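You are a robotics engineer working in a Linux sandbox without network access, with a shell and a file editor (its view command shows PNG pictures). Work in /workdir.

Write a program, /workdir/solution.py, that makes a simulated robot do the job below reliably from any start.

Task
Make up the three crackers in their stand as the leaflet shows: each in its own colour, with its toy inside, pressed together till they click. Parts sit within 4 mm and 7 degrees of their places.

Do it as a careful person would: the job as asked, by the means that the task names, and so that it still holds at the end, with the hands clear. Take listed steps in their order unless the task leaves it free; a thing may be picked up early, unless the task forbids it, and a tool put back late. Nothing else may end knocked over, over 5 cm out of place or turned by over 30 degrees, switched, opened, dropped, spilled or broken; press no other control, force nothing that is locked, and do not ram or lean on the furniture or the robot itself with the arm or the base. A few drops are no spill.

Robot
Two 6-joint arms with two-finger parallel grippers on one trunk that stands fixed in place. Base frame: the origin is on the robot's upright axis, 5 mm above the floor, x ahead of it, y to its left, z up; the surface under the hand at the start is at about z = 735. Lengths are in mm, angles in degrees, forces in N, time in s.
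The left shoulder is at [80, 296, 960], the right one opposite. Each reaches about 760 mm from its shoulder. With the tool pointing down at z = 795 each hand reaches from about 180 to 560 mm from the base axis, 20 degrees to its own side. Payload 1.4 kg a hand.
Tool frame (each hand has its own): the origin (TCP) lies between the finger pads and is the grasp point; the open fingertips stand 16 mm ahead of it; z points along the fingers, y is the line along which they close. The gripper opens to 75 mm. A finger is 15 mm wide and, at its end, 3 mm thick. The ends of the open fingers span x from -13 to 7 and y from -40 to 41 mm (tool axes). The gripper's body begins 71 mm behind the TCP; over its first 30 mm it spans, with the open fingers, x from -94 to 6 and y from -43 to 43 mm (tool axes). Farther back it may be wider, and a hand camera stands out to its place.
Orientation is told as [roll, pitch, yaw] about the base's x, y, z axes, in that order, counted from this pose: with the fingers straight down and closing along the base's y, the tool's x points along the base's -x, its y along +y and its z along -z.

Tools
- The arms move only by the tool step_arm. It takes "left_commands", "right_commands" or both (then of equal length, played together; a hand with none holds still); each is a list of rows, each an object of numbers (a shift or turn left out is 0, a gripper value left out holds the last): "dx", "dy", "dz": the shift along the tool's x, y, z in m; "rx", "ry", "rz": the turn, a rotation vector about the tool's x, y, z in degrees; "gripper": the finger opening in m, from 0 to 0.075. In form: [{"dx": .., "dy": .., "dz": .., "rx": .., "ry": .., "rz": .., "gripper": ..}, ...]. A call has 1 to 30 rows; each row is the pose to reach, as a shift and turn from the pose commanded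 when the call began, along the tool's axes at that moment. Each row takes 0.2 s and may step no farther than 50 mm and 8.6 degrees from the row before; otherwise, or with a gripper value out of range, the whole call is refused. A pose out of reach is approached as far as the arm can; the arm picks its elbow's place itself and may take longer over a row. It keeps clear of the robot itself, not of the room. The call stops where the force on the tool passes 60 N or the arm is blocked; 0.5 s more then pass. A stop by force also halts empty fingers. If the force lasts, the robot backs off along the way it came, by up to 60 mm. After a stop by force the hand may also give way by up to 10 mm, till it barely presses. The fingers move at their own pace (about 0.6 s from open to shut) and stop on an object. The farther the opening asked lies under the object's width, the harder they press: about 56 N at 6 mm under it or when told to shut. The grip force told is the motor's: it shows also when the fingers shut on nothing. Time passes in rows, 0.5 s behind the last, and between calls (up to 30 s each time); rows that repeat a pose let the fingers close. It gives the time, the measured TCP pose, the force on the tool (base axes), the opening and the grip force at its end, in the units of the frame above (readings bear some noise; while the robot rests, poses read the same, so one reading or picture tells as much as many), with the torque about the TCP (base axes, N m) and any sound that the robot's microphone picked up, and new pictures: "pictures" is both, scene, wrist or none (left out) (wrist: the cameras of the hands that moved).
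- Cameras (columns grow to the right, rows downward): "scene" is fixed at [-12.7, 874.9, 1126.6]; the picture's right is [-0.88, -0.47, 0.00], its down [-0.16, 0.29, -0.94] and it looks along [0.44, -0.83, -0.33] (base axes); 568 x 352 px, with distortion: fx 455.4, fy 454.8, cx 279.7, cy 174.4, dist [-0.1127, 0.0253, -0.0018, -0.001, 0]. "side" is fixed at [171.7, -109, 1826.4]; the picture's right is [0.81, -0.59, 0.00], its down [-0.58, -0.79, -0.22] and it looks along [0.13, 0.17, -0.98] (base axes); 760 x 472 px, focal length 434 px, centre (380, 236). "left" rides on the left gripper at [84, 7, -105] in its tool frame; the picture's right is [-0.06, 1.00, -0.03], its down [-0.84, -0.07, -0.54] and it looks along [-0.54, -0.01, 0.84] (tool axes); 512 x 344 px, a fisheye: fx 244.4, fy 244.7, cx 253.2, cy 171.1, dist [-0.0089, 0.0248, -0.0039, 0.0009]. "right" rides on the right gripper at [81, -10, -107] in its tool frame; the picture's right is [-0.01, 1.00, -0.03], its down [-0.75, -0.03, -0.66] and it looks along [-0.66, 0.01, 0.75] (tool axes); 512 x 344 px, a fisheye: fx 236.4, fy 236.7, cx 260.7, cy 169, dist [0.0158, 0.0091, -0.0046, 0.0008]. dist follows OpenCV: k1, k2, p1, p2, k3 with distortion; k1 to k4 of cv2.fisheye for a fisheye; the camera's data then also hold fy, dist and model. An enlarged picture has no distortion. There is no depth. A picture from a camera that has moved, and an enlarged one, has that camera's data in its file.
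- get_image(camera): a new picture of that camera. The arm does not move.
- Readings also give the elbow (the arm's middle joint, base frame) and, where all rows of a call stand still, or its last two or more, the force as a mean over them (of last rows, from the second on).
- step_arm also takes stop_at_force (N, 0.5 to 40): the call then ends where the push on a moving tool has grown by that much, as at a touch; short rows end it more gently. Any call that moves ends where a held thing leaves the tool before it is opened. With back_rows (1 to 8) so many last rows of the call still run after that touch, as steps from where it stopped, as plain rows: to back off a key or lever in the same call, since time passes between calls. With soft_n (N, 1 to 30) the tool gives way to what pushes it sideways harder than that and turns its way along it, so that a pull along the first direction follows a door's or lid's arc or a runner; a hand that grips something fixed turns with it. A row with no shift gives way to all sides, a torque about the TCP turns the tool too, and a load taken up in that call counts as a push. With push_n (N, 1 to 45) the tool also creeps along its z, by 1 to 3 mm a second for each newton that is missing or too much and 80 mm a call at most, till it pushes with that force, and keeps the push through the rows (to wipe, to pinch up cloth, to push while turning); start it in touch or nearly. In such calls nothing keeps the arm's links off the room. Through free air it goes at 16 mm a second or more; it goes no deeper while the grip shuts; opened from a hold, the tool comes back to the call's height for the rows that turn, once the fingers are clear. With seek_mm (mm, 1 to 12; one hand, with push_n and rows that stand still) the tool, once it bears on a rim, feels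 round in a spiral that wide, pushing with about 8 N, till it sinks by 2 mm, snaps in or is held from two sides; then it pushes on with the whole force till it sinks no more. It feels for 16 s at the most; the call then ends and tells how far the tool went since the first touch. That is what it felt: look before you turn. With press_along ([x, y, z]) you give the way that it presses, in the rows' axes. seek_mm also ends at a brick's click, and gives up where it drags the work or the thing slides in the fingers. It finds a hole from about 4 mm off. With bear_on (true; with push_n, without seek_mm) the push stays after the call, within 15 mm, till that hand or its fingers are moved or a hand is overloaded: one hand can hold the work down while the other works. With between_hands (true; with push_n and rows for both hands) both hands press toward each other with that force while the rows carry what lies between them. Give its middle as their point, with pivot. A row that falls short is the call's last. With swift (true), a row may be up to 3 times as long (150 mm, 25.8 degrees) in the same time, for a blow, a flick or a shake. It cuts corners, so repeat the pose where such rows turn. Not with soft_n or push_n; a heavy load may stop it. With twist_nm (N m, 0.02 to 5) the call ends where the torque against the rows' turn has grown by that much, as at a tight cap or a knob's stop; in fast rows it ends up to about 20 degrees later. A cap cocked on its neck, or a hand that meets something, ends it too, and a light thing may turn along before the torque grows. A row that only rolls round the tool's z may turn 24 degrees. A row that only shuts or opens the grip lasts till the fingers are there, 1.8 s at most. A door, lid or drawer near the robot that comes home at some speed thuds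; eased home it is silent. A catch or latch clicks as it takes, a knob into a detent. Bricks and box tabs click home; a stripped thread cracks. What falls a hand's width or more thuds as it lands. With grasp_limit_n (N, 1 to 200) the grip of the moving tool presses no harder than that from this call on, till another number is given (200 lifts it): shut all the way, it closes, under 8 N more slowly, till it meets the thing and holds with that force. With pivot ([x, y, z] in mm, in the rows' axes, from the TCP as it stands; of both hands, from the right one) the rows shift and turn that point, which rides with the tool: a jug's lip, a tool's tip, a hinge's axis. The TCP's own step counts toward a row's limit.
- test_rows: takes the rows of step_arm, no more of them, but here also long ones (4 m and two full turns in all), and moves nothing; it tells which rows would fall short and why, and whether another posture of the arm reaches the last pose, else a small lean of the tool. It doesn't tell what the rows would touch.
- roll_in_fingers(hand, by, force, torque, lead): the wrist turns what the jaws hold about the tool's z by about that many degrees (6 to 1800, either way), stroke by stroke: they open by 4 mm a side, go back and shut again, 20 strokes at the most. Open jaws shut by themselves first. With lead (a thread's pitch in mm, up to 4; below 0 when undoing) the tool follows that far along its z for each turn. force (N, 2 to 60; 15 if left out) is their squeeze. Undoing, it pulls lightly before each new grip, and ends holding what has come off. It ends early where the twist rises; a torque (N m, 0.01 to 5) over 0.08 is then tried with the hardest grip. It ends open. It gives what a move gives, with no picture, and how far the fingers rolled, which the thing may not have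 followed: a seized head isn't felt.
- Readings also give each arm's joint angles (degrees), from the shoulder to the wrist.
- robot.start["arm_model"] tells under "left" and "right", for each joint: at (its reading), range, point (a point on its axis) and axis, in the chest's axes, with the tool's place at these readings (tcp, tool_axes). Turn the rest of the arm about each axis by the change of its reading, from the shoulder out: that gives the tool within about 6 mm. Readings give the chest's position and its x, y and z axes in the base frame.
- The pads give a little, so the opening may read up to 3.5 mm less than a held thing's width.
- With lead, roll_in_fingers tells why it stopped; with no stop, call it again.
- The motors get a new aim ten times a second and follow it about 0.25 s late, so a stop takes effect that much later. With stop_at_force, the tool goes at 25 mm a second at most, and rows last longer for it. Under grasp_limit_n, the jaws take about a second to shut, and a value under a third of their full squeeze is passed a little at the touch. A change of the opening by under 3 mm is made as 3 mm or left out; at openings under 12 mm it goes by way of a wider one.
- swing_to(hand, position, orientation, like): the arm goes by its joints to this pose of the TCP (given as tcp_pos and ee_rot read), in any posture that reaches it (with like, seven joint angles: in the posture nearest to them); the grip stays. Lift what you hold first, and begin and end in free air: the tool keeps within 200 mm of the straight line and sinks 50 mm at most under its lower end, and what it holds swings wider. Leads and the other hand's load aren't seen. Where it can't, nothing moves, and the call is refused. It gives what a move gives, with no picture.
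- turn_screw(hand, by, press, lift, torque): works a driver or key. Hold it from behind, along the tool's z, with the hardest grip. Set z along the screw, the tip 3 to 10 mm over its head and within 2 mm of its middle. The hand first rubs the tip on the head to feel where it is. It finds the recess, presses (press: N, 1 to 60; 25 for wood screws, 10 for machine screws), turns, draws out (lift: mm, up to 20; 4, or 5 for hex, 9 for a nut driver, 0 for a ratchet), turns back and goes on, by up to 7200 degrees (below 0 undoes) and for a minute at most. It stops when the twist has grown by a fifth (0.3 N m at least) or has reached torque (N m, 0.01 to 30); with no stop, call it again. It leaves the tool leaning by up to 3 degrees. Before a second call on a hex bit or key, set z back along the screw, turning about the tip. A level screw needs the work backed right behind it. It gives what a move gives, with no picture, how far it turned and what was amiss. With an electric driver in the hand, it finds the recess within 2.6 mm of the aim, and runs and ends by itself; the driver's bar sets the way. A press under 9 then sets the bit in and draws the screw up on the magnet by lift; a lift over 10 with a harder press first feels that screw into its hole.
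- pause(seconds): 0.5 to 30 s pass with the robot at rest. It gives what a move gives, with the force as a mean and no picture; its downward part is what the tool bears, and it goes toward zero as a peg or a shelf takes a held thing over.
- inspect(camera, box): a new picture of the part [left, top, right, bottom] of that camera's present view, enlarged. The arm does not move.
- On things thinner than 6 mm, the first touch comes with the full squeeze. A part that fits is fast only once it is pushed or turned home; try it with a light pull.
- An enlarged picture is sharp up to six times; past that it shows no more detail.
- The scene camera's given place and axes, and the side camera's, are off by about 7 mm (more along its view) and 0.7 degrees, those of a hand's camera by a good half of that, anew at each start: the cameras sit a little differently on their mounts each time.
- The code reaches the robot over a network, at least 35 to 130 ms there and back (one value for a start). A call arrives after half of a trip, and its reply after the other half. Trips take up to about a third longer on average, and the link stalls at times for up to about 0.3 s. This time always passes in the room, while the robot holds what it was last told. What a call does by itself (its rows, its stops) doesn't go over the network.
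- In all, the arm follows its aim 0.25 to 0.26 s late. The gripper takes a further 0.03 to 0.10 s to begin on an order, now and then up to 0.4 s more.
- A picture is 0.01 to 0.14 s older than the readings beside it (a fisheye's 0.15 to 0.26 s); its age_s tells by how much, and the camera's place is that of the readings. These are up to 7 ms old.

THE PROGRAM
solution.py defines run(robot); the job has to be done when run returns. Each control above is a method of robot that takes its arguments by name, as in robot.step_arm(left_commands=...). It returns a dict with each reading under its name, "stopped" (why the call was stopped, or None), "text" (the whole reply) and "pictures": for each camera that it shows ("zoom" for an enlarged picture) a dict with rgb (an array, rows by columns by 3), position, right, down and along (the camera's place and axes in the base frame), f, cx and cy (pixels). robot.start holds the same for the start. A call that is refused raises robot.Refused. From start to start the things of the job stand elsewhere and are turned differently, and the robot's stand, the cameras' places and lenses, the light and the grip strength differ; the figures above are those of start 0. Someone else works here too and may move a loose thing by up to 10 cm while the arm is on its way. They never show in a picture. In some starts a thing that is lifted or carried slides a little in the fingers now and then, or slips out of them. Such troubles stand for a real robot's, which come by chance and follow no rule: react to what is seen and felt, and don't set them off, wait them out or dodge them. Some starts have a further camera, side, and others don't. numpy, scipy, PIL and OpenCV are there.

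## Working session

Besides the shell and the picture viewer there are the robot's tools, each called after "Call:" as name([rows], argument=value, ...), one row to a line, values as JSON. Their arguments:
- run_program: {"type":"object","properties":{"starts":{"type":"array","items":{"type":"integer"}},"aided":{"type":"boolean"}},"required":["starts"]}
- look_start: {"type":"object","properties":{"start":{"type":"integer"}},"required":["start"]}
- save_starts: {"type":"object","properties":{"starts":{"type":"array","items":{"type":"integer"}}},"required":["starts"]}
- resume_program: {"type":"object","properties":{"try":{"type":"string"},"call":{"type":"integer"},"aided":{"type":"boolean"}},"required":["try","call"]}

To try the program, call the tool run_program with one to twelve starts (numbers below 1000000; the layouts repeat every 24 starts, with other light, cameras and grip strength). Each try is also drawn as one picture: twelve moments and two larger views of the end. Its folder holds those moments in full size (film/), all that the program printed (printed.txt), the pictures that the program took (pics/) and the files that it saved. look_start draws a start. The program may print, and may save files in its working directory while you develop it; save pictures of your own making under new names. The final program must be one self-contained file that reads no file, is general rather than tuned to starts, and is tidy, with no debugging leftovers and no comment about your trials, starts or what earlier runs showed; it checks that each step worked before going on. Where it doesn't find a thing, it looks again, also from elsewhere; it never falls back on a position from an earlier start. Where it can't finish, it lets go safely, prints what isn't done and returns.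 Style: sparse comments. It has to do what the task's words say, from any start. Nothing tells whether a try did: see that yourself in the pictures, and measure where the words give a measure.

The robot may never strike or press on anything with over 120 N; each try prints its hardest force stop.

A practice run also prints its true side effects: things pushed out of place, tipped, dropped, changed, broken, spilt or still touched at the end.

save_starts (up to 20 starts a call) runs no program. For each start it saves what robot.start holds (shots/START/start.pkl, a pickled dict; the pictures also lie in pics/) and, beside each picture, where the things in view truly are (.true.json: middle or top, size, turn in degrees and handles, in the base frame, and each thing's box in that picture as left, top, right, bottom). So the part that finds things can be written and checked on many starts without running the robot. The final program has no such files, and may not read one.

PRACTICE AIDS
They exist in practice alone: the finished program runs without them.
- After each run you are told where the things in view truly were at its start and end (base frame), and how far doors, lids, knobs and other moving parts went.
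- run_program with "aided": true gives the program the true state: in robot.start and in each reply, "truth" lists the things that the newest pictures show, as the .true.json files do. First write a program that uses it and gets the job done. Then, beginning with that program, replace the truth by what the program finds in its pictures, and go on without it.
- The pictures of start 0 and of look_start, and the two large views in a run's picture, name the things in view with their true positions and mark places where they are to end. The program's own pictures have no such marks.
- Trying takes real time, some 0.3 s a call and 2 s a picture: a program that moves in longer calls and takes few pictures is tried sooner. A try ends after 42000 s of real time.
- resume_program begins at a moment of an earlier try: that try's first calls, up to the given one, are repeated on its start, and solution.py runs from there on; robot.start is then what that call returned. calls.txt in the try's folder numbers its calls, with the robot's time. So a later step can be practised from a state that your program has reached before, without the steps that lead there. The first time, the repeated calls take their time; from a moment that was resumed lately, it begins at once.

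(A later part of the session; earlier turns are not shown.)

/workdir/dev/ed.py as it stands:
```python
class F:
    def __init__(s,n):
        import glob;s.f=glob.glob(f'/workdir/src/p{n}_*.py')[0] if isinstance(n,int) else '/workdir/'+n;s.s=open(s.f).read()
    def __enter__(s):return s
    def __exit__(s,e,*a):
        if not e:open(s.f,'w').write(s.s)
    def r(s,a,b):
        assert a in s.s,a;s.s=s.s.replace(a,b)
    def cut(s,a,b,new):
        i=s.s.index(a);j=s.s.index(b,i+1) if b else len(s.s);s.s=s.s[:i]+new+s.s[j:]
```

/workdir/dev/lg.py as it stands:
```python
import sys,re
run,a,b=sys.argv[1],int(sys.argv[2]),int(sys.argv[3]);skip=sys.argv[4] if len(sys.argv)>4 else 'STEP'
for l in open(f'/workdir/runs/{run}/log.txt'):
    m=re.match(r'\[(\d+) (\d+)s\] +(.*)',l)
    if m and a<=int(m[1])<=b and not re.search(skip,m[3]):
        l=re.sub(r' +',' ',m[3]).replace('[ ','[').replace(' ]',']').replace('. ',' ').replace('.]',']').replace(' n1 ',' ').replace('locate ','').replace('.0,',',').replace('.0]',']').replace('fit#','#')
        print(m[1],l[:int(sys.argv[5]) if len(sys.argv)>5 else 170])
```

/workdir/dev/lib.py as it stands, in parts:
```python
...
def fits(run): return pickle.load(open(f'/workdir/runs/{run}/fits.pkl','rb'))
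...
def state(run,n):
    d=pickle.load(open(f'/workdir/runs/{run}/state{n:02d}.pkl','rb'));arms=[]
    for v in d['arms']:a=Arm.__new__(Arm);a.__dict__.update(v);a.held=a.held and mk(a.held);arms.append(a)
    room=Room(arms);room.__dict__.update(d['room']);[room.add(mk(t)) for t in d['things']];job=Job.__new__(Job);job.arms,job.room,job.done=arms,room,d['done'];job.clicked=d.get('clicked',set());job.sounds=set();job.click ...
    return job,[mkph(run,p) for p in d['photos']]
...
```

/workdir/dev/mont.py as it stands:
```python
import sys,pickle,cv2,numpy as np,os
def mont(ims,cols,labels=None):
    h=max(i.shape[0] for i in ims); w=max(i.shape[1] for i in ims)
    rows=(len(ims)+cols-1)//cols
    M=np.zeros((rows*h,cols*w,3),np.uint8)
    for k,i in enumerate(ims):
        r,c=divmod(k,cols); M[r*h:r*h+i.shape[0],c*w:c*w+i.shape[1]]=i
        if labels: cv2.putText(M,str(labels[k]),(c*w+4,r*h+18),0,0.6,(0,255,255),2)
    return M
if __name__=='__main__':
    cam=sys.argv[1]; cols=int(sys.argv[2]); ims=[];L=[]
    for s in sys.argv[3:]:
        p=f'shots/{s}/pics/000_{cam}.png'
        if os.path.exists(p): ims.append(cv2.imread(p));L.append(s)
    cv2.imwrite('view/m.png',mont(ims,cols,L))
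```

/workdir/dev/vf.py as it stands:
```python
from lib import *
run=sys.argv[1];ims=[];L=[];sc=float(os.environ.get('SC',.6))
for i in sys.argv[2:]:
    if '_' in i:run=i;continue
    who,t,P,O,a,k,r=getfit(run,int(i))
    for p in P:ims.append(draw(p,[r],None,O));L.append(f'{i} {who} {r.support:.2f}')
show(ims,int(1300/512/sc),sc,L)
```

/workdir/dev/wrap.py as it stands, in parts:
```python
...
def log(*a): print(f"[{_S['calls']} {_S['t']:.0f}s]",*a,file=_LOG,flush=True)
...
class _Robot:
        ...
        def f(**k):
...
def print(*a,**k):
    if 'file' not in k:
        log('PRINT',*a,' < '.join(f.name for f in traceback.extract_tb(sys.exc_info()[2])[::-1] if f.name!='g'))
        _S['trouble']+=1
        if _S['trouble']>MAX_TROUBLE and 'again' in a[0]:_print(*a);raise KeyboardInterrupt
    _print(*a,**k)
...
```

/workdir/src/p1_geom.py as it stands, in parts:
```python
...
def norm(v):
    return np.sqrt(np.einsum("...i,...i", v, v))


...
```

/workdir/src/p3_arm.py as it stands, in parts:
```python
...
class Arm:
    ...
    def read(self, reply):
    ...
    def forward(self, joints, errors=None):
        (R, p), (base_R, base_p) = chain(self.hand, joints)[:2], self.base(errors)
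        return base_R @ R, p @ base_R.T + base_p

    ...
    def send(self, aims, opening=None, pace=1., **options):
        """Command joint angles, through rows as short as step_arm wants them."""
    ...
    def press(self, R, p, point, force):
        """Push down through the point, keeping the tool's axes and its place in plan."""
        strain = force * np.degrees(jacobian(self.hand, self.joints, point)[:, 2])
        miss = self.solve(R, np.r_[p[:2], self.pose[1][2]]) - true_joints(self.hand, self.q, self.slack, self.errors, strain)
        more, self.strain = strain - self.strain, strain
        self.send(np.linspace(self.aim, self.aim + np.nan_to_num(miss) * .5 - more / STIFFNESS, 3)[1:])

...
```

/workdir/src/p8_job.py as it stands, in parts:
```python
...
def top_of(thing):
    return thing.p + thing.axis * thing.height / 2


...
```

```bash
cd /workdir && grep -E "EXP|RESYNC|SOUND|TOY|tamping" runs/025_start66/log.txt | cut -c1-260; grep "press" runs/025_start66/log.txt | tail -n 28
```

```text
[837 1178s] TOY red [ 1. -2.  0.]
[837 1178s] TOY green [0. 0. 0.]
[837 1178s] TOY blue [-2.  0.  0.]
[864 1209s] TOY red [ 2. -3.  1.]
[864 1209s] SOUND heard: snap
[864 1209s] RESYNC left [ 0.1 17.5 10.8 31.3  4.5 -0.1] [-29.5  44.1  51.6  43.2 -11.3 -12.3] ['_ph', 'tamp', 'step', 'work']
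[865 1209s] EXP 24 45 14 the left arm was stopped: stopped in row 14 (left hand): the arm was blocked (hand on something outside); the commanded pose is now the measured one [ 5.6 -3.6 -1.3] 't: 1209.4\nleft_tcp_pos: [575.5, 36.9, 978.5]\nleft_ee_rot: [0.3, -4
[866 1212s] TOY red [ 1. -1.  0.]
[875 1235s] RESYNC right [ 0.8 -0.7  3.3 -2.4 -1.3  1.2] [  2.   64.1  30.4  73.8 -61.7  42.3] ['travel', 'post_watcher', 'tamp', 'step']
[904 1262s] TOY red [ 3. -2.  1.]
[904 1262s] RESYNC left [ 0.1 17.4 11.  30.7  5.2 -0.5] [-29.8  44.4  51.1  43.4 -12.7 -13.9] ['_ph', 'tamp', 'step', 'work']
[905 1263s] TOY red [ 0. -2.  1.]
[905 1263s] EXP 24 45 7 the left arm was stopped: stopped in row 7 (left hand): the arm was blocked (hand on something outside); the commanded pose is now the measured one [ 6.5 -2.3 -0.1] 't: 1263.2\nleft_tcp_pos: [577.0, 35.9, 978.8]\nleft_ee_rot: [0.2, -43.
[906 1266s] TOY red [ 1. -1.  0.]
[939 1311s] TOY red [ 2. -2.  1.]
[939 1311s] RESYNC left [ 0.2 18.  10.3 30.9  4.3 -0.2] [-29.3  43.7  52.4  42.6 -11.2 -12.3] ['_ph', 'tamp', 'step', 'work']
[940 1311s] EXP 24 45 4 the left arm was stopped: stopped in row 4 (left hand): the arm was blocked (hand on something outside); the commanded pose is now the measured one [ 5.3 -2.   0.1] 't: 1311.4\nleft_tcp_pos: [576.4, 37.7, 978.9]\nleft_ee_rot: [0.2, -42.
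[941 1314s] TOY red [ 1. -1.  0.]
[965 1352s] RESYNC left [  0.   17.6  10.1  30.2 -12.9   0.6] [-21.5  43.3  55.4  39.8  25.4  28.9] ['_ph', 'tamp', 'step', 'work']
[966 1353s] EXP 3 45 14 the left arm was stopped: stopped in row 14 (left hand): the arm was blocked (hand on something outside); the commanded pose is now the measured one [ 3.2 -4.6  0.1] 't: 1352.8\nleft_tcp_pos: [579.0, 39.7, 976.4]\nleft_ee_rot: [3.5, -47
[989 1389s] TOY red [ 3. -3.  1.]
[989 1389s] RESYNC left [-0.1 17.4 10.9 31.1  2.7 -0.3] [-28.8  43.8  52.6  41.2  -8.   -8. ] ['_ph', 'tamp', 'step', 'work']
[990 1390s] TOY red [ 0.  -1.   0.5]
[990 1390s] EXP 3 45 8 the left arm was stopped: stopped in row 8 (left hand): the arm was blocked (hand on something outside); the commanded pose is now the measured one [ 7.3 -3.8 -0.4] 't: 1389.9\nleft_tcp_pos: [579.3, 35.4, 978.4]\nleft_ee_rot: [0.6, -43.2
[997 1400s] RESYNC right [-0.1  0.3  3.4 -3.6 -0.5 -0.3] [-54.2 -16.6  97.1  71.3   1.1   4.1] ['travel', 'park', 'work', 'run', 'run', '<module>']
[1021 1434s] TOY red [ 2.  -2.   0.5]
[1021 1434s] RESYNC left [ 0.2 14.2  8.8 25.1  4.7 -0. ] [-29.9  46.1  48.1  45.  -15.4 -17.3] ['_ph', 'tamp', 'step', 'work']
[1022 1434s] TOY red [ 0. -1.  0.]
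[1022 1434s] EXP 27 36 2 the left arm was stopped: stopped in row 2 (left hand): the arm was blocked (hand on something outside); the commanded pose is now the measured one [ 6.8 -2.9 -1. ] 't: 1434.4\nleft_tcp_pos: [580.4, 38.3, 978.0]\nleft_ee_rot: [0.0, -43
[1063 1488s] RESYNC left [ 0.2 13.1  7.9 24.8  4.7 -0.1] [-29.9  44.5  50.9  43.4 -13.9 -15.9] ['press', '_ph', 'tamp', 'step']
[1064 1489s] EXP 0 0 0 the left arm was stopped: stopped in row 2 (left hand): the arm was blocked (hand on something outside); the commanded pose is now the measured one [ 5.6 -2.1 -0.7] 't: 1489.2\nleft_tcp_pos: [577.4, 37.5, 978.4]\nleft_ee_rot: [-0.5, -43.
[1077 1516s] RESYNC left [-0.2 -2.8  3.  -1.8  0.2  0.2] [-24.3  48.3  41.7  52.1  13.3  17.3] ['line', 'settle', 'touch', 'tamp']
[1012 1424s]   press 3 [-0.4  0.5 -0.2] tilt 0.5 F [ 3.3 -1.7  5.5] gap 17.9
[1013 1425s]   press 6 [-1.   0.7 -0. ] tilt 0.4 F [-3.8  0.8  3.8] gap 17.9
[1014 1426s]   press 9 [-0.9  0.7  0.8] tilt 0.1 F [ 0.6 -0.3  5.9] gap 17.9
[1015 1427s]   press 12 [-0.  -0.1  0.7] tilt 0.2 F [-1.3 -0.1 10.5] gap 17.9
[1016 1428s]   press 15 [ 0.1 -0.2  0.4] tilt 0.2 F [-1.9  0.3 12.5] gap 17.9
[1017 1429s]   press 18 [ 0.9 -0.7  0.7] tilt 0.3 F [ 0.4 -0.4 17.7] gap 17.9
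[1018 1430s]   press 21 [ 0.1 -0.2 -1.1] tilt 0.2 F [ 0.2  0.2 19.6] gap 17.9
[1019 1431s]   press 24 [ 0.9 -0.3 -1.3] tilt 0.1 F [-2.5  0.6 21.3] gap 17.9
[1020 1432s]   press 27 [ 0.8 -0.1 -5.5] tilt 0.3 F [ 1.9 -0.3 24.9] gap 17.9
[1046 1472s]   press 3 [0.2 0.4 0.1] tilt 0.7 F [ 3.8 -2.1  4.8] gap 17.7
[1047 1472s]   press 6 [-1.7  1.3  0.8] tilt 0.2 F [ 2.  -1.   4.4] gap 17.7
[1048 1473s]   press 9 [-0.4  0.7  0.7] tilt 0.2 F [-2.9  1.6  5.6] gap 17.7
[1049 1474s]   press 12 [0.1 0.  0.9] tilt 0.4 F [-1.5  0.6  9.6] gap 17.7
[1050 1475s]   press 15 [ 0.6 -0.5  0.6] tilt 0.3 F [-1.9  1.3 11.6] gap 17.7
[1051 1476s]   press 18 [ 1.2 -0.6  1. ] tilt 0.1 F [ 0.3  0.5 16.3] gap 17.7
[1052 1477s]   press 21 [ 0.9 -0.6 -0.5] tilt 0.2 F [ 0.2  0.3 18.3] gap 17.7
[1053 1478s]   press 24 [ 1.1 -0.7 -0.8] tilt 0.2 F [-2.7  1.3 20.1] gap 17.7
[1054 1479s]   press 25 [ 0.7 -0.7 -0.6] tilt 0.1 F [ 1.8 -0.2 22.7] gap 17.7
[1055 1480s]   press 26 [ 1.1 -0.9 -0.8] tilt 0.3 F [ 1.  0. 24.] gap 17.7
[1056 1481s]   press 27 [ 0.6 -0.9 -2.8] tilt 0.2 F [ 0.7  0.1 24.8] gap 17.7
[1057 1482s]   press 28 [ 0.1 -0.7 -5.3] tilt 0.2 F [ 2.6 -1.  24. ] gap 17.7
[1058 1483s]   press 29 [ 0.1 -0.7 -5.7] tilt 0.1 F [ 2.1 -2.  25.6] gap 17.7
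[1059 1484s]   press 30 [ 0.3 -0.9 -5.8] tilt 0.1 F [ 0.2 -0.5 26. ] gap 17.7
[1060 1485s]   press 31 [-0.1 -0.9 -5.8] tilt 0.1 F [-2.2  1.9 25.7] gap 17.7
[1061 1486s]   press 32 [-0.  -1.1 -5.4] tilt 0.1 F [ 1.2 -1.5 27.7] gap 17.7
[1062 1487s]   press 33 [ 0.2 -1.2 -5.6] tilt 0.1 F [-1.8  1.5 27.4] gap 17.7
[1063 1488s] RESYNC left [ 0.2 13.1  7.9 24.8  4.7 -0.1] [-29.9  44.5  50.9  43.4 -13.9 -15.9] ['press', '_ph', 'tamp', 'step']
    force = self.press_home(arm, self.touch(arm, thing, plan.R, (top_of(thing) - plan.p) @ plan.R))
```

```bash
cd /workdir/dev && cat > /tmp/e.py <<'E'
from ed import *
with F(3) as f:
    f.r('''    def fingers(self, opening, **options):''','''    def surge(self, factor):
        """Raise the push by a factor and return to it in the same call, as one that ends far behind its aim counts as blocked."""
        self.send([self.q + (self.aim - self.q) * factor] * 3 + [self.aim])

    def fingers(self, opening, **options):''')
with F(8) as f:
    f.r('''        (R, p), force = arm.pose, 0
''','''        (R, p), force, steady = arm.pose, 0, 0
''')
    f.r('''            arm.press(R, p, top_of(thing), force)
''','''            if force == steady + 3 and norm(arm.forward(arm.aim)[1] - arm.forward(arm.q)[1]) < 160:
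                steady = force
                arm.press(R, p, top_of(thing), force)
            else:
                arm.surge(force / steady)
''')
    f.r('''top_of(thing), force * share)''','''top_of(thing), steady * share)''')
E
PYTHONPATH=. python /tmp/e.py; python lg.py 024_start72 0 700 'fit#|sight|press |TEXT|lower|STEP|final|touched|tamping|RESYNC' 200 | head -70
```

```text
56 SEARCH state1
76 THINGS stand [542 172 755] t1 m0.61 | red tube [358 246 767] t89 m0.65 | green foot [344 42 780] t0 m0.60 | blue foot [432 459 775] t14 m0.59 | blue tube [315 343 766] t101 m0.55 | red foot [403 361 7
79 PRINT Looking again: the blue foot is not where it was grasp < step < work
136 SEARCH state3
136 THINGS stand [543 173 755] t1 m0.00 | red tube [357 245 766] t90 m0.49 | green foot [344 41 780] t1 m0.52 | blue tube [314 343 765] t100 m0.45 | red foot [403 360 780] t1 m0.52 | red crown [578 -227 7
145 grasped True gap 47.3 of 48.6 [-0.5 0.2 0.1]
169 ease -0.6 [1.1 -0.2 0.3] out -1.1 F [1.4 -0.4 -0.5]
177 CHECK green foot True clicked False TRUE [0.2 0.8 -0.5] tilt 0 base [549, 174, 755] 0
188 grasped True gap 47.3 of 48.6 [-0.5 0.2 0.1]
244 ease -0.6 [0.4 1.7 0.2] out 0.3 F [-1.3 0.3 0.8]
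248 ease -1.6 [0.6 -0.3 0] out -0.4 F [-3 0.8 -0.1]
255 CHECK red foot True clicked False TRUE [-0.5 -0.5 -0.5] tilt 0 base [549, 174, 755] 0
265 grasped True gap 47.3 of 48.6 [0.8 0.3 -0.3]
288 ease -0.6 [0.8 -0.7 0.2] out -0.8 F [-0.2 0.9 0.1]
296 CHECK blue foot True clicked False TRUE [0.8 0.2 -0.5] tilt 0 base [549, 174, 755] 0
301 grasped False gap 44.0 of 27.0 [-1.2 1.8 0.4]
305 grasped False gap 45.1 of 27.0 [0.1 -0.3 0.9]
309 grasped False gap 44.0 of 27.0 [-1 2.2 0]
313 grasped False gap 45.1 of 27.0 [0.5 -0.3 0.5]
317 grasped False gap 45.2 of 27.0 [-0.2 1 -0.2]
326 grasped True gap 25.7 of 27.0 [-1.8 2.9 0.2]
350 ease -0.6 [0.5 -1.1 0.1] out -0.4 F [-0.5 1.2 3.7]
358 CHECK toadstool True clicked False TRUE [-1 1 -0.5] tilt 0 base [514, 86, 788] 0
359 TOY blue [-1 1 0]
364 PRINT Looking again: the bell is not where it was grasp < step < work
421 SEARCH state14
434 THINGS stand [543 171 755] t1 m0.00 | red tube [356 246 766] t90 m0.49 | blue tube [314 342 765] t100 m0.47 | red crown [578 -227 771] t90 m0.44 | green crown [477 -132 769] t91 m0.34 | green tube [34
444 grasped True gap 22.1 of 22.5 [-1.1 -0.2 0.4]
447 SET DOWN [350 30 755.5] state16
457 ease -1.5 [0.5 1.9 0.2] out 0.1 F [-0.1 0.1 3]
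467 grasped True gap 22.1 of 22.5 [-0.7 0.5 0.6]
515 ease -0.6 [2 1.3 0.6] out 1.8 F [3.9 -0.8 1.8]
546 ease -0.6 [0.9 0 0.3] out -0.9 F [4 -0.6 2.5]
554 CHECK die True clicked False TRUE [-1 0 0.2] tilt 0 base [596, 256, 788] 0
555 TOY red [-1 0 0]
556 PRINT Looking again: a toy is nowhere to be seen step < work
612 SEARCH state19
619 THINGS stand [542 171 755] t1 m0.00 | red tube [357 246 766] t90 m0.52 | blue tube [314 342 765] t101 m0.50 | red crown [577 -227 771] t91 m0.44 | green crown [476 -132 771] t91 m0.34 | green tube [34
622 PRINT Looking again: the bell is not where it was grasp < step < work
```

```bash
cd /workdir/dev && python lg.py 024_start72 56 80 'TEXT|THINGS' 160; python lg.py 024_start72 297 445 'TEXT|THINGS|STEP|locate|feel' 160; python lg.py 024_start72 555 625 'TEXT|THINGS|STEP|locate|feel' 160; grep -E "SOUND|TOY" ../runs/024_start72/log.txt;  grep THINGS ../runs/024_start72/log.txt | grep -oE "^\[[0-9]*|(bell|toadstool) \[[^|]*" | tr '\n' ' '
```

```text
56 SEARCH state1
63 #0 judge die n2 s0.93 d[0.6 -0.4 0.5] a0.5 tilt0.9
63 #1 judge die n2 s0.94 d[0 0 0] a0.3 tilt1.0
63 #2 judge die n2 s0.63 d[1.4 0 3] a15.0 tilt165.5
63 #3 judge die n2 s0.53 d[0.5 0.6 -0.3] a22.1 tilt36.4
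69 #4 judge bell n2 s0.86 d[0.6 -0.1 0.1] a2.6 tilt1.3
69 #5 judge bell n2 s0.40 d[2.1 4.8 -7] a27.2 tilt146.6
69 #6 judge bell n2 s0.86 d[-2.6 -0.1 3.1] a0.8 tilt0.8
69 #7 judge bell n2 s0.35 d[3.3 -2.6 -3.8] a4.6 tilt96.9
75 #8 judge toadstool n2 s0.99 d[0.8 -0.2 0.4] a1.1 tilt0.9
75 #9 judge toadstool n2 s0.54 d[-1.5 -3.2 1.8] a4.4 tilt40.7
75 #10 judge toadstool n2 s0.91 d[0.8 -3.3 3.2] a0.3 tilt0.3
75 #11 judge toadstool n2 s0.49 d[-3.8 0.1 -2.1] a27.8 tilt52.1
76 STEP state2
76 == GRASP blue foot left cost 3.9 final True lean 10 open 67
79 #12 grasp blue foot s0.08 d[1.2 7.3 0.1] a1.3 tilt14.9
79 PRINT Looking again: the blue foot is not where it was grasp < step < work
298 == GRASP toadstool left cost 4.5 final True lean 20 open 45
301 #106 grasp toadstool s1.00 d[-6 3.2 -3.2] a0.6 tilt0.4
301 grasped False gap 44.0 of 27.0 [-1.2 1.8 0.4]
302 == GRASP toadstool right cost 6.2 final True lean 40 open 45
305 #107 grasp toadstool s0.98 d[6.9 -1.7 2.9] a0.5 tilt0.2
305 grasped False gap 45.1 of 27.0 [0.1 -0.3 0.9]
306 == GRASP toadstool left cost 4.9 final True lean 20 open 45
309 #108 grasp toadstool s0.99 d[-6.9 1.8 -3.1] a0.2 tilt0.2
309 grasped False gap 44.0 of 27.0 [-1 2.2 0]
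310 == GRASP toadstool right cost 5.8 final True lean 50 open 45
313 #109 grasp toadstool s0.99 d[7 -1.8 3.2] a0.2 tilt0.2
313 grasped False gap 45.1 of 27.0 [0.5 -0.3 0.5]
314 == GRASP toadstool left cost 4.8 final True lean 20 open 45
317 #110 grasp toadstool s0.99 d[-7 1.2 -3.3] a0.5 tilt0.4
317 grasped False gap 45.2 of 27.0 [-0.2 1 -0.2]
318 == GRASP toadstool left cost 5.8 final True lean 20 open 45
321 #111 grasp toadstool s1.00 d[0.9 -0.3 -0.9] a0.3 tilt0.4
326 grasped True gap 25.7 of 27.0 [-1.8 2.9 0.2]
335 sight [2.3 41.1 0.3] [2.1 1.1 41.1] TRUE [1 1 40.5] tilt 0 base [514, 86, 788] 0 lean 20 watch [319 17 87]
343 sight [1.2 10.2 0.2] [0.5 -1.1 10.2] TRUE [0 -1 9.5] tilt 0 base [514, 86, 788] 0 lean 20 watch [320 17 86]
349 sight [0.3 1.2 0.2] [-0.2 -0 1.2] TRUE [-1 0 1.5] tilt 1 base [514, 86, 788] 0 lean 20 watch [320 17 86]
350 ease -0.6 [0.5 -1.1 0.1] out -0.4 F [-0.5 1.2 3.7]
353 sight [0.5 0.1 0.6] [-0 0.4 0.1] TRUE [-1 1 -0.5] tilt 0 base [514, 86, 788] 0 lean 20 watch [320 18 86]
358 final [0.3 0 0.2]
358 CHECK toadstool True clicked False TRUE [-1 1 -0.5] tilt 0 base [514, 86, 788] 0
359 TOY blue [-1 1 0]
360 == GRASP bell left cost 7.4 final True lean 51 open 45
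364 #138 grasp bell s0.40 d[-14.9 12.3 -1.3] a0.7 tilt1.5
364 PRINT Looking again: the bell is not where it was grasp < step < work
421 SEARCH state14
427 #139 judge bell n2 s0.71 d[1.2 -1 -0.4] a5.8 tilt2.3
427 #140 judge bell n2 s0.48 d[3.9 -0.1 -5.4] a13.2 tilt139.1
427 #141 judge bell n2 s0.71 d[1.2 -0.9 2.3] a2.6 tilt2.6
427 #142 judge bell n2 s0.41 d[2.2 0.2 -5] a9.9 tilt90.9
433 #143 judge bell n2 s0.57 d[-2.4 -1 1.7] a3.5 tilt87.9
433 #144 judge bell n2 s0.45 d[-5.2 1.4 5.4] a6.8 tilt38.4
433 #145 judge bell n2 s0.50 d[-3.1 5.6 2.2] a10.8 tilt93.2
433 #146 judge bell n2 s0.54 d[6.6 -4.1 -3.5] a4.4 tilt4.4
434 == GRASP die right cost 15.3 final False lean 2 open 40
437 #147 grasp die s0.99 d[0.5 -0.6 -0.5] a2.1 tilt0.3
444 grasped True gap 22.1 of 22.5 [-1.1 -0.2 0.4]
555 TOY red [-1 0 0]
556 PRINT Looking again: a toy is nowhere to be seen step < work
612 SEARCH state19
618 #206 judge bell n2 s0.80 d[0.2 -1 1.2] a0.4 tilt0.4
618 #207 judge bell n2 s0.38 d[-0.8 0.6 -2.4] a11.2 tilt126.0
618 #208 judge bell n2 s0.39 d[3.3 1.8 -9] a5.8 tilt96.3
618 #209 judge bell n2 s0.80 d[-3.1 -1 4.2] a0.5 tilt0.5
619 == GRASP bell left cost 8.1 final True lean 50 open 45
622 #210 grasp bell s0.31 d[-17.9 15.5 -1.1] a1.9 tilt1.4
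622 PRINT Looking again: the bell is not where it was grasp < step < work
[359 606s] TOY blue [-1.  1.  0.]
[555 872s] TOY red [-1.  0.  0.]
[998 1618s] TOY red [1. 0. 0.]
[76 bell [ 577. -157.  762.] t1 m0.78  toadstool [ 343. -163.  762.] t1 m0.84 size 1.079 floor 744.3 done 0 [136 bell [ 577. -156.  762.] t1 m0.66  toadstool [ 342. -163.  762.] t0 m0.67  [434 [619 bell [ 577. -157.  764.] t1 m0.75 size 1.079 floor 744.3 done 5 [767 bell [ 577. -157.  764.] t2 m0.83 size 1.079 floor 744.3 done 4 [923 bell [ 578. -157.  763.] t1 m0.89 size 1.079 floor 744.3 done 3 [1087 bell [ 578. -157.  763.] t0 m0.89 size 1.079 floor 744.3 done 4 
```

```bash
cd /workdir && cat src/p6_find.py
```

```text
# ---------------------------------------------------------------- finding things

CELL = 5
TABLE = lattice(np.arange(130, 860, CELL), np.arange(-760, 760, CELL), [0]).reshape(-1, 1520 // CELL, 3)
CUBE_TURNS = Rotation.create_group("O").as_matrix()


def best_views(photos, point, count, others=()):
    worth = np.array([photo.lookup(point + 12 * ring(np.arange(0, 360, 90)))[1].mean() * photo.f / norm(point - photo.p)
                      * (1.1 - screened(point[None], photo.p, others, photo.balls)[0]) for photo in photos])
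    return [photos[k] for k in np.argsort(-worth)[:count] if worth[k] > 0]


def main_paint(thing):
    special = {"stand": WOOD, "die": DARK, "bell": BRASS, "toadstool": ORANGE}
    return special[str(thing)] if str(thing) in special else COLOURS.index(thing.colour)


def agreement(thing, places, photos):
    """How well the photos show the thing's paints, and nothing like it round about, were it at each of these places."""
    points, paints, squareness = thing.shape.aspects
    offsets, kinds = points @ thing.R.T * thing.size, paints[:, None] == np.unique(paints)
    hits, total = np.zeros((2, len(places), kinds.shape[1])) + [[[0]], [[1e-9]]]
    halo = 0
    for photo in photos:
        eye = unit(thing.local(photo.p))
        weight = squareness[(Shape.BEARINGS @ eye).argmax()]
        k = np.flatnonzero(weight)
        index, shown = photo.lookup(places[:, None] + offsets[k])
        hits += (photo.paints[index + (paints[k],)] * (shown * weight[k])) @ kinds[k] / 255
        total += (shown * weight[k]) @ kinds[k]
        around = [way * (thing.shape.extent(way) + 4) for way in ring(np.arange(0, 360, 36)) @ align(Z, eye).T]
        index, shown = photo.lookup(places[:, None] + thing.world(around) - thing.p)
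        halo += (photo.paints[index + (main_paint(thing),)] * shown).mean(1) / 255 / len(photos)
    return np.exp((np.log(hits / total + .03) * total ** .4).sum(1) / (total ** .4).sum(1)) * (1 - halo) ** 2


def seeds(room, thing, photos, count):
    """The places where the photos best agree on the thing's main paint."""
    paint = main_paint(thing)
    points = TABLE + Z * (room.bed(thing, TABLE)[..., None] + (18 if thing.kind in ("toy", "stand") else 25))
    hits, total = np.zeros((2,) + TABLE.shape[:2])
    for photo in photos:
        index, shown = photo.lookup(points)
        weight = shown * (300 / norm(points - photo.p)) ** 3
        hits += cv2.blur(photo.paints[..., paint], (7, 7))[index] * weight / 255
        total += weight
    share = hits / (total + .1) * room.nearness(points)
    for normals, offsets in room.leaflets:
        share[(points @ normals.T - offsets).max(-1) < 6] = 0
    for other in room.others(thing):
        near = norm(points - other.p) < other.reach + 10
        share[near] *= other.bulk(points[near]) > 3
    width = thing.radius / CELL
    share, around = (ndimage.gaussian_filter(share, k * width) for k in (.5, 1.5))
    share -= around * (thing.kind in ("toy", "stand"))
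    if thing.kind == "stand":
        share = ndimage.gaussian_filter(np.maximum(share, 0), 1.4 * width)
    peaks = (share == ndimage.maximum_filter(share, 7)) & (share > .005)
    return points[peaks][np.argsort(-share[peaks])[:count]]


def resting_turns(thing, fine):
    """Orientations to try, in groups: upright, lying, and odd ones."""
    if thing.kind == "stand":
        return [spin(Z, np.arange(0, 360, 8))]
    if str(thing) == "die":
        return [np.vstack([spin(Z, np.arange(0, 180, 18)) @ align(up, Z) for up in (Z, X, Y, -Y, -Z)])]
    usual = [spin(X, [0]), spin(Z, np.arange(0, 360, 20)) @ spin(X, thing.lying)]
    if fine:
        odd = [spin(Z, yaw + np.arange(0, 60, 15)) @ spin(X, lean + np.array([-12, 12, -12, 12]))
               for yaw, lean in lattice(range(0, 360, 60), (45, 90, 135))]
        return usual + odd + [spin(X, [180])]
    return usual + [np.vstack([spin(Z, np.arange(0, 360, 45)) @ spin(X, lean) for lean in (45, 130)] + [spin(X, [180])])]


def read_die(die, photos, others=()):
    """The same die, turned so that its pips match the photos."""
    normals = np.vstack([np.eye(3), -np.eye(3)])
    faces = np.array([lattice(*[np.linspace(-7.5, 7.5, 10)] * 2, [die.shape.radius]) @ align(Z, n).T for n in normals])
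    shades = np.zeros(faces.shape[:2])
    for photo in photos:
        points = die.world(faces)
        shown = photo.lookup(points)[1] & ~screened(points.reshape(-1, 3), photo.p, others, photo.balls).reshape(6, -1)
        grey = photo.colours(photo.project(points)[0]).mean(2)
        grey = (grey - (grey * shown).sum(1, keepdims=True) / (shown.sum(1, keepdims=True) + 1e-9)) * shown
        facing = np.maximum(normals @ unit(die.local(photo.p)) - .25, 0) * shown.mean(1)
        shades += unit(grey) * facing[:, None] * photo.f / norm(photo.p - die.p)
    pips = np.exp(-(norm((faces @ CUBE_TURNS[:, None])[..., None, :] - die.shape.pips).min(-1) / 2.3) ** 2)
    return die.at(die.R @ CUBE_TURNS[(unit(pips - pips.mean(2, keepdims=True)) * shades).sum((1, 2)).argmin()], die.p)


def guesses_at(room, thing, seed, views, fine=False):
    """The best resting pose of each group near the seed, the likeliest first."""
    step = 2.2 if str(thing) == "die" else thing.radius / (4 if thing.kind in ("stand", "toy") else 3)
    grid, guesses = lattice(*[np.arange(-4, 5) * step] * 2, [-9, 9] if thing.kind == "stand" else [0]), []
    for k, turns in enumerate(resting_turns(thing, fine)):
        trials = [thing.at(R, seed) for R in turns]
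        for trial in trials:
            places, contacts = seed + grid, trial.surface - seed if k > 1 else -trial.stature * Z[None]
            places[:, 2] = (room.bed(thing, places[:, None] + contacts) - contacts[:, 2]).max(1) + grid[:, 2]
            scores = agreement(trial, places, views)
            trial.p, trial.merit = places[scores.argmax()], scores.max() * room.nearness(seed)
        guesses.append(ranked(trials)[0])
    return ranked(guesses)


def ranked(things):
    return sorted(things, key=lambda thing: -thing.merit)


def candidates(room, thing, photos, count):
    """Likely poses of a thing, each with its merit."""
    others = room.others(thing)
    sites = [guesses_at(room, thing, seed, views, count > 4) for seed in seeds(room, thing, photos, 2 * count + 2)
             if (views := best_views(photos, seed, 5, others))]
    sites = [[guess for guess in site if all(other.bulk(guess.p[None])[0] > 0 for other in others)] for site in sites]
    sites = sorted(filter(None, sites), key=lambda site: -site[0].merit)
    return ranked(judge(guess, photos, others) for site in sites[:count] for guess in site
                  if guess.merit > max(.6 * site[0].merit, .4 * sites[0][0].merit))


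def judge(guess, photos, others):
    """Fit a guess to the photos and rate it."""
    views = best_views(photos, guess.p, 5, others)
    if not views:
        return guess.at(guess.R, guess.p)
    stand, noise = guess.kind == "stand", max(.2, .3 * norm(views[0].p - guess.p) / views[0].f)
    if str(guess) == "die":
        guess = read_die(fit(guess, views, others, (4, 2), noise=noise), views, others)
    spans = (25, 12, 6, 3) if stand else (6, 3) if guess.kind == "toy" else (12, 6, 3)
    thing = fit(guess, views, others, spans, sizing=5 if stand else 1e-3, noise=noise)
    askew = abs(angle(thing.axis, Z) - [0, thing.lying, 180 * (thing.lying == 90)]).min()
    thing.merit = thing.support * agreement(thing, thing.p[None], views)[0] * np.interp(askew, [10, 25], [1, .75])
    return thing


def overlap(a, b):
    return norm(a.p - b.p) < a.reach + b.reach and min(a.bulk(b.surface).min(), b.bulk(a.surface).min(), a.bulk(b.p[None])[0]) < -5


def find(room, keys, photos, count=4):
    """Look for things in wide photos, and add to the room those that show clearly."""
    pool = [t for key in keys for t in candidates(room, Thing(*key, room.size), photos, count)]
    found = []
    for thing in sorted(pool, key=lambda t: -t.merit * t.support * room.nearness(t.p)):
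        lift = thing.p[2] - thing.stature - room.floor
        if (thing.merit > .13 and thing.key not in found and (thing.kind == "stand" or -15 < lift < 28)
                and not any(overlap(thing, other) for other in room.others(thing))):
            found.append(room.add(thing).key)


def find_mat(room, photos):
    """The axes, middle and half size of the grey mat that the stand is on, from its edges against the paler table."""
    middle, axes, best = room.things[STAND].p, [np.arange(-n, n + 1) * CELL for n in (140, 60)], (0, None)
    points, rise, weight = TABLE + Z * room.floor, np.zeros((2,) + TABLE.shape[:2]), .3
    for photo in photos:
        index, shown = photo.lookup(points)
        colours = photo.rgb[index] / photo.white
        worth = ndimage.binary_erosion(shown & (colours.min(2) > .65 * colours.max(2))) * (400 / norm(points - photo.p)) ** 2
        rise, weight = rise + np.clip(np.gradient(np.log(colours[..., 0] + .1)), -.1, .1) * worth, weight + worth
    for R in spin(Z, np.arange(50, 130, .7))[:, :2, :2]:
        cells = (middle[:2] + lattice(*axes) @ R.T - TABLE[0, 0, :2]) / CELL
        along, across = (R.T @ [ndimage.map_coordinates(r / weight, cells.T, order=1) for r in rise]).reshape(2, len(axes[0]), -1)
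        sums = along.cumsum(1) + across.cumsum(0)
        for i, j in itertools.product(range(138, 156), range(52, 60)):
            boxes = sums[i:, j:] - sums[:-i, j:] - sums[i:, :-j] + sums[:-i, :-j]
            if boxes.max() > best[0]:
                (a, b), half = np.unravel_index(boxes.argmax(), boxes.shape), np.array([i, j]) * CELL / 2
                best = boxes.max(), (R, middle[:2] + R @ (half + [axes[0][a], axes[1][b]]), half)
    return best[1]


def find_table(room, photos):
    """The cells of the pale table top."""
    votes = 0
    for photo in photos:
        index, shown = photo.lookup(TABLE + Z * room.floor)
        colours = photo.rgb[index] / photo.white
        votes = votes + shown * ((colours.min(2) > np.maximum(.8 * colours.max(2), .4)) - .7)
    labels = ndimage.label(ndimage.binary_opening((votes > 0) | (room.off_mat(TABLE) < 0), iterations=3))[0]
    cells = np.argwhere(labels == np.bincount(labels[labels > 0]).argmax())[:, ::-1]
    return TABLE[cv2.fillConvexPoly(np.zeros(labels.shape, np.uint8), cv2.convexHull(np.int32(cells)), 1) > 0]


def find_clutter(room, photos):
    """Points above the table that look coloured in nearly every photo and belong to no known thing."""
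    points = (find_table(room, photos)[:, None] + Z * (room.floor + np.arange(0, 70, 6)[:, None])).reshape(-1, 3)
    things = list(room.things.values())
    for exact in (False, True):
        hits, total = np.zeros((2, len(points)))
        for photo in photos:
            index, shown = photo.lookup(points)
            if exact:
                shown[shown] = ~screened(photo.p + 1.5 * (points[shown] - photo.p), photo.p, things)
            hits += shown & (photo.paints[..., :IVORY].max(2) > 150)[index]
            total += shown
        points = points[(hits >= 3) & (hits > .8 * total)]
        for thing in things:
            points = points[thing.bulk(points) > 6]
    return cKDTree(points) if len(points) else None
```

```bash
cd /workdir/dev && python vf.py 024_start72 138 210 12 && python - <<'E'
from lib import *
for r in sorted(glob.glob('/workdir/runs/02[04]_*')):
    try:job,P=state(r.split('/')[-1],2)
    except Exception as e:continue
    F=fits(r.split('/')[-1]);import re
    L=open(r+'/log.txt').read();d={'left':[],'right':[]}
    for m in re.finditer(r'== GRASP [\w ]*? (left|right) cost.*\n(?:.*RESYNC.*\n)?.*grasp .* s([\d.]+) d\[(.*?)\]',L):
        if float(m[2])>.5:d[m[1]].append(norm(np.array(m[3].split(),float)))
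    print(r[-11:],*[f'{h} '+' '.join('%.0f'%x for x in d[h]) for h in d])
job,P=state('024_start72',2)
for a in job.arms:print(a.errors)
E
cat ../src/p4_calib.py
```

```text
020_start53 left 1 1 right 1 1
020_start57 left 2 0 1 4 1 1 1 0 1 right 3 1 7 2 1 0 2 3 5 5
020_start61 left 1 1 1 1 1 1 1 1 right 1 0 2 2 1 0
020_start62 left 1 1 1 1 right 13 1 1 1 0 1 2 0 1 2
020_start63 left 1 2 1 1 1 1 right 2 1 1 1 1 1 2
020_start64 left 1 1 1 1 1 1 right 1 1 1 0 1 1
020_start65 left 1 1 1 2 1 1 2 2 right 1 1 2 1 0 2 0
020_start67 left 1 1 2 0 1 1 3 right 1 1 1 1 1 3 4 4
020_start68 left 1 0 3 0 1 1 right 1 1 0 0 0 1 2 1
020_start69 left 1 1 1 1 right 0 1 1 1 1 1 0 1 1 1 3
020_start70 left 1 0 0 2 1 1 right 1 1 2 0 1 0 1 1 1
024_start53 left 1 2 right 1 1 1 1 1 0 1 1 1 1 2 1 1
024_start66 left 1 1 0 1 right 2 3 1 1 1 2 2 1
024_start72 left 3 1 1 8 8 8 1 5 3 right 8 8 1
024_start73 left 1 1 1 1 3 1 2 3 5 2 right 1 1 2 2 1 2
024_start74 left 1 1 0 1 0 1 right 1 1 1 2 2 1 1
024_start75 left 1 1 0 1 1 right 1 1 1
024_start77 left 1 2 right 1 2 0 0 2 1 1 1 1
024_start78 left 1 1 1 2 0 1 1 right 1 1 1 1 1 1 3
024_start79 left 1 1 1 1 1 1 1 2 1 right 0 1 2
024_start80 left 1 2 1 1 0 1 1 0 right 1 1 2 1 1
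024_start81 left 1 0 0 2 2 0 1 1 1 right 1 4 3 13 4 1
[[ 0.58  0.61  0.21  2.86  3.19 -1.9 ]
 [ 0.    0.06  0.02  0.4   0.47  0.  ]
 [ 0.14  0.    0.    0.12  0.05  0.  ]
 [-0.07 -0.59  0.16  1.39 -2.46  1.57]
 [ 0.21 -1.2   0.    5.36  4.42 -1.85]]
[[ 0.51  0.04  0.29 -0.55  0.89  1.43]
 [ 0.    0.04  0.04  0.31  0.54  0.  ]
 [ 0.16 -0.    0.    0.11  0.12  0.  ]
 [ 0.22  0.02  0.02 -2.05  0.14  6.09]
 [-0.12 -1.    0.   -5.36 -4.41  1.85]]


# ---------------------------------------------------------------- calibration

def find_features(photo):
    """Rays and codes of the corners in a photo, as it is and as it would look from straight above."""
    sift, rays, codes = cv2.SIFT_create(1500, contrastThreshold=.012), [], []
    grey, clear = cv2.cvtColor(photo.rgb, cv2.COLOR_RGB2GRAY), cv2.erode(photo.free.astype(np.uint8), np.ones((21, 21)))
    K = np.array([[photo.f, 0, photo.centre[0]], [0, photo.f, photo.centre[1]], [0, 0, 1]])
    for warp, size in (np.eye(3), grey.shape[::-1]), (K @ photo.R.T @ np.c_[Y, X, [130, -750, 755] - photo.p], (1500, 700)):
        image, mask = (cv2.warpPerspective(a, warp, size, flags=cv2.INTER_LINEAR | cv2.WARP_INVERSE_MAP, borderMode=border)
                       for a, border in ((grey, cv2.BORDER_REPLICATE), (clear, cv2.BORDER_CONSTANT)))
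        keys, code = sift.detectAndCompute(image, cv2.erode(mask, np.ones((9, 9))))
        if keys:
            v = np.array([key.pt + (1.25,) for key in keys]) @ warp.T - warp.sum(1) / 4
            rays.append(photo.rays(v[:, :2] / v[:, 2:])[v[:, 2] > 0])
            codes.append(np.sqrt(code / code.sum(1)[:, None])[v[:, 2] > 0])
    return np.vstack(rays + [np.zeros((0, 3))]), np.vstack(codes + [np.zeros((0, 128), np.float32)])


def track_features(photos, features, tolerance):
    """Points seen in several photos. Gives them and, per sighting, the photo, the point and the ray."""
    (rays, codes), links = zip(*features), [np.zeros((2, 0), int)]
    first, directions = np.cumsum([0] + [len(r) for r in rays]), [np.float32(r @ p.R.T) for r, p in zip(rays, photos)]
    for i, j in itertools.combinations(np.flatnonzero(np.diff(first) > 20), 2):
        base = unit(photos[j].p - photos[i].p)
        possible = abs(unit(np.cross(base, directions[i])) @ directions[j].T) < np.radians(tolerance)
        alike = codes[i] @ codes[j].T * (possible & ((directions[i] @ base)[:, None] > directions[j] @ base))
        b, best, mutual = alike.argmax(1), alike.max(1), alike.max(0)
        alike[np.arange(len(b)), b] = 0
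        a = np.flatnonzero((1 - best < np.minimum(.5 * (1 - alike.max(1)), .06)) & (mutual[b] == best))
        links.append(np.array([a + first[i], b[a] + first[j]]))
    links, rays, directions = np.hstack(links), np.vstack(rays), np.vstack(directions)
    view = np.repeat(np.arange(len(photos)), np.diff(first))
    track = connected_components(sparse.coo_matrix((np.ones(links.shape[1]), links), (len(rays),) * 2), False)[1]
    eyes, points, sightings = np.array([photo.p for photo in photos])[view], [], []
    for label in np.flatnonzero(np.bincount(track) >= 2):
        k = np.flatnonzero(track == label)
        k = k[np.unique(view[k], return_index=True)[1]]
        across = np.eye(3) - directions[k, :, None] * directions[k, None, :]
        if np.linalg.eigvalsh(across.sum(0))[0] > .005:
            point = np.linalg.solve(across.sum(0), apply(across, eyes[k]).sum(0))
            if angle(point - eyes[k], directions[k]).max() < tolerance and norm(point - eyes[k]).min() > 100:
                sightings += [(i, len(points)) for i in k]
                points.append(point)
    if len(points) < 30:
        raise Trouble("the cameras show too little to find the arms' errors")
    k, point = np.array(sightings).T
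    return np.array(points), view[k], point, rays[k]


def find_fingertips(photos):
    """The open fingertips in the tool frame, and the rays along which these photos of one hand show them."""
    photo, (R, p) = photos[0], photos[0].arm.bracket()
    bright = np.sort([shot.rgb.max(2) for shot in photos], axis=0)[-2:].mean(0).astype(np.float32)
    fine = cv2.resize(bright, None, fx=4, fy=4, interpolation=cv2.INTER_CUBIC)
    tips, pixels = np.array([[5.5, side * (photo.gap / 2 + 1.6), 15.3] for side in (-1, 1)]), []
    for v in (tips - p) @ R:
        corner = ((v[:2] / v[2] * photo.f + photo.centre) * 4).astype(int) - 120
        patch = fine[corner[1]:corner[1] + 240, corner[0]:corner[0] + 240]
        dark, ground = np.percentile(patch, 1), np.median(patch)
        for _ in range(2):
            labels = ndimage.label(patch < (dark + ground) / 2)[0]
            cells = np.argwhere(labels == np.bincount(labels[-1], minlength=2)[1:].argmax() + 1)
            if len(cells) < 100 or cells[0, 0] < 16:
                return tips[:0], tips[:0]
            row, column = cells[0, 0], cells[cells[:, 0] < cells[0, 0] + 8, 1].mean()
            ground = patch[row - 12, int(column)]
        pixels.append((corner + [column + .5, row]) / 4 - .5)
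    return tips, photo.rays(np.array(pixels))


def calibrate(arms, photos):
    """Find both arms' errors, and the photos' poses, from how the photos agree. Gives the points seen."""
    features = [find_features(photo) for photo in photos]
    owner = np.array([arms.index(photo.arm) for photo in photos])
    tips = [find_fingertips([photo for photo in photos if photo.arm is arm]) for arm in arms]
    spread = np.r_[np.tile(ERROR_SPREAD.ravel(), 2), np.tile(np.repeat([.06, .3], 3), len(photos))]
    x, count = np.zeros(len(spread)), ERROR_SPREAD.size

    def model(x):
        errors, shakes = USUAL_ERRORS + x[:2 * count].reshape(2, -1, 6), x[2 * count:].reshape(-1, 6)
        R, p = map(np.array, zip(*(photo.arm.camera(true_joints(photo.arm.hand, photo.q, photo.slack, errors[k]), errors[k])
                                   for k, photo in zip(owner, photos))))
        misses = []
        for arm, error, (places, seen) in zip(arms, errors, tips):
            bracket_R, bracket_p = arm.bracket(error)
            misses.append(500 * (unit(places - bracket_p) @ bracket_R - seen).ravel())
        return turn(shakes[:, :3]) @ R, p + shakes[:, 3:], misses, errors

    for k in range(22):
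        R, p, misses, _ = model(x)
        if k in (0, 10, 16):
            for photo, pose in zip(photos, zip(R, p)):
                photo.R, photo.p = pose
            points, view, point, rays = track_features(photos, features, {0: 12, 10: 1.5, 16: .5}[k])
            trials = [model(x + .01 * np.r_[step, step, np.zeros(6 * len(photos))]) for step in np.eye(count)]
            pose_J = np.stack([np.c_[turn_of(t[0] @ inverse(R)), t[1] - p] * 100 for t in trials], 2)
            pose_J = np.concatenate([pose_J, np.tile(np.eye(6), (len(photos), 1, 1))], 2)
            tip_J = sparse.block_diag([np.stack([(t[2][i] - misses[i]) * 100 for t in trials], 1) for i in (0, 1)]).tocsr()
            tip_J.resize(tip_J.shape[0], len(x) + points.size)
        offset, seen = points[point] - p[view], apply(R[view], rays)
        along = unit(offset)
        miss = 340 * (along - seen)
        weight = (1 + (norm(miss) / max(.6, 25 * .65 ** k)) ** 2) ** -.5
        point_J = (np.eye(3) - along[:, :, None] * along[:, None]) / norm(offset)[:, None, None]
        turn_J = np.radians(inverse(np.cross(seen[:, None], np.eye(3))))
        blocks = np.concatenate([np.concatenate([turn_J, -point_J], 2) @ pose_J[view], point_J], 2)
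        columns = np.c_[owner[view, None] * count + np.arange(count), 2 * count + view[:, None] * 6 + np.arange(6),
                        len(x) + point[:, None] * 3 + np.arange(3)]
        J = sparse.csr_matrix(((340 * blocks * weight[:, None, None]).ravel(), np.repeat(columns, 3, 0).ravel(),
                               np.arange(3 * len(view) + 1) * columns.shape[1]), (3 * len(view), tip_J.shape[1]))
        J, residual = sparse.vstack([J, tip_J], "csr"), np.concatenate([(miss * weight[:, None]).ravel(), *misses])
        A, B = J[:, :len(x)], J[:, len(x):]
        own = (B.T @ B + 1e-5 * sparse.eye(points.size)).tobsr((3, 3))
        own.data, shared, pull = np.linalg.inv(own.data), (B.T @ A).toarray(), B.T @ residual
        change = np.linalg.solve((A.T @ A).toarray() + np.diag(spread ** -2.) - shared.T @ (own @ shared),
                                 A.T @ residual + x / spread ** 2 - shared.T @ (own @ pull))
        x, points = x - change, points - (own @ (pull - shared @ change)).reshape(-1, 3)
    if np.median(norm(miss)) > 2:
        raise Trouble("the photos do not agree on the arms' errors")
    R, p, _, errors = model(x)
    for arm, error in zip(arms, errors):
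        arm.errors, arm.white = error, find_white([photo for photo in photos if photo.arm is arm])
    for k, photo in enumerate(photos):
        photo.arm.register(photo)
        photo.R, photo.p = R[k], p[k]
    scatter = 1 - norm(np.stack([np.bincount(point, a) for a in along.T], 1)) / np.bincount(point)
    return points[(ndimage.maximum(norm(miss), point, np.arange(len(points))) < 2) & (scatter > .01)]
```

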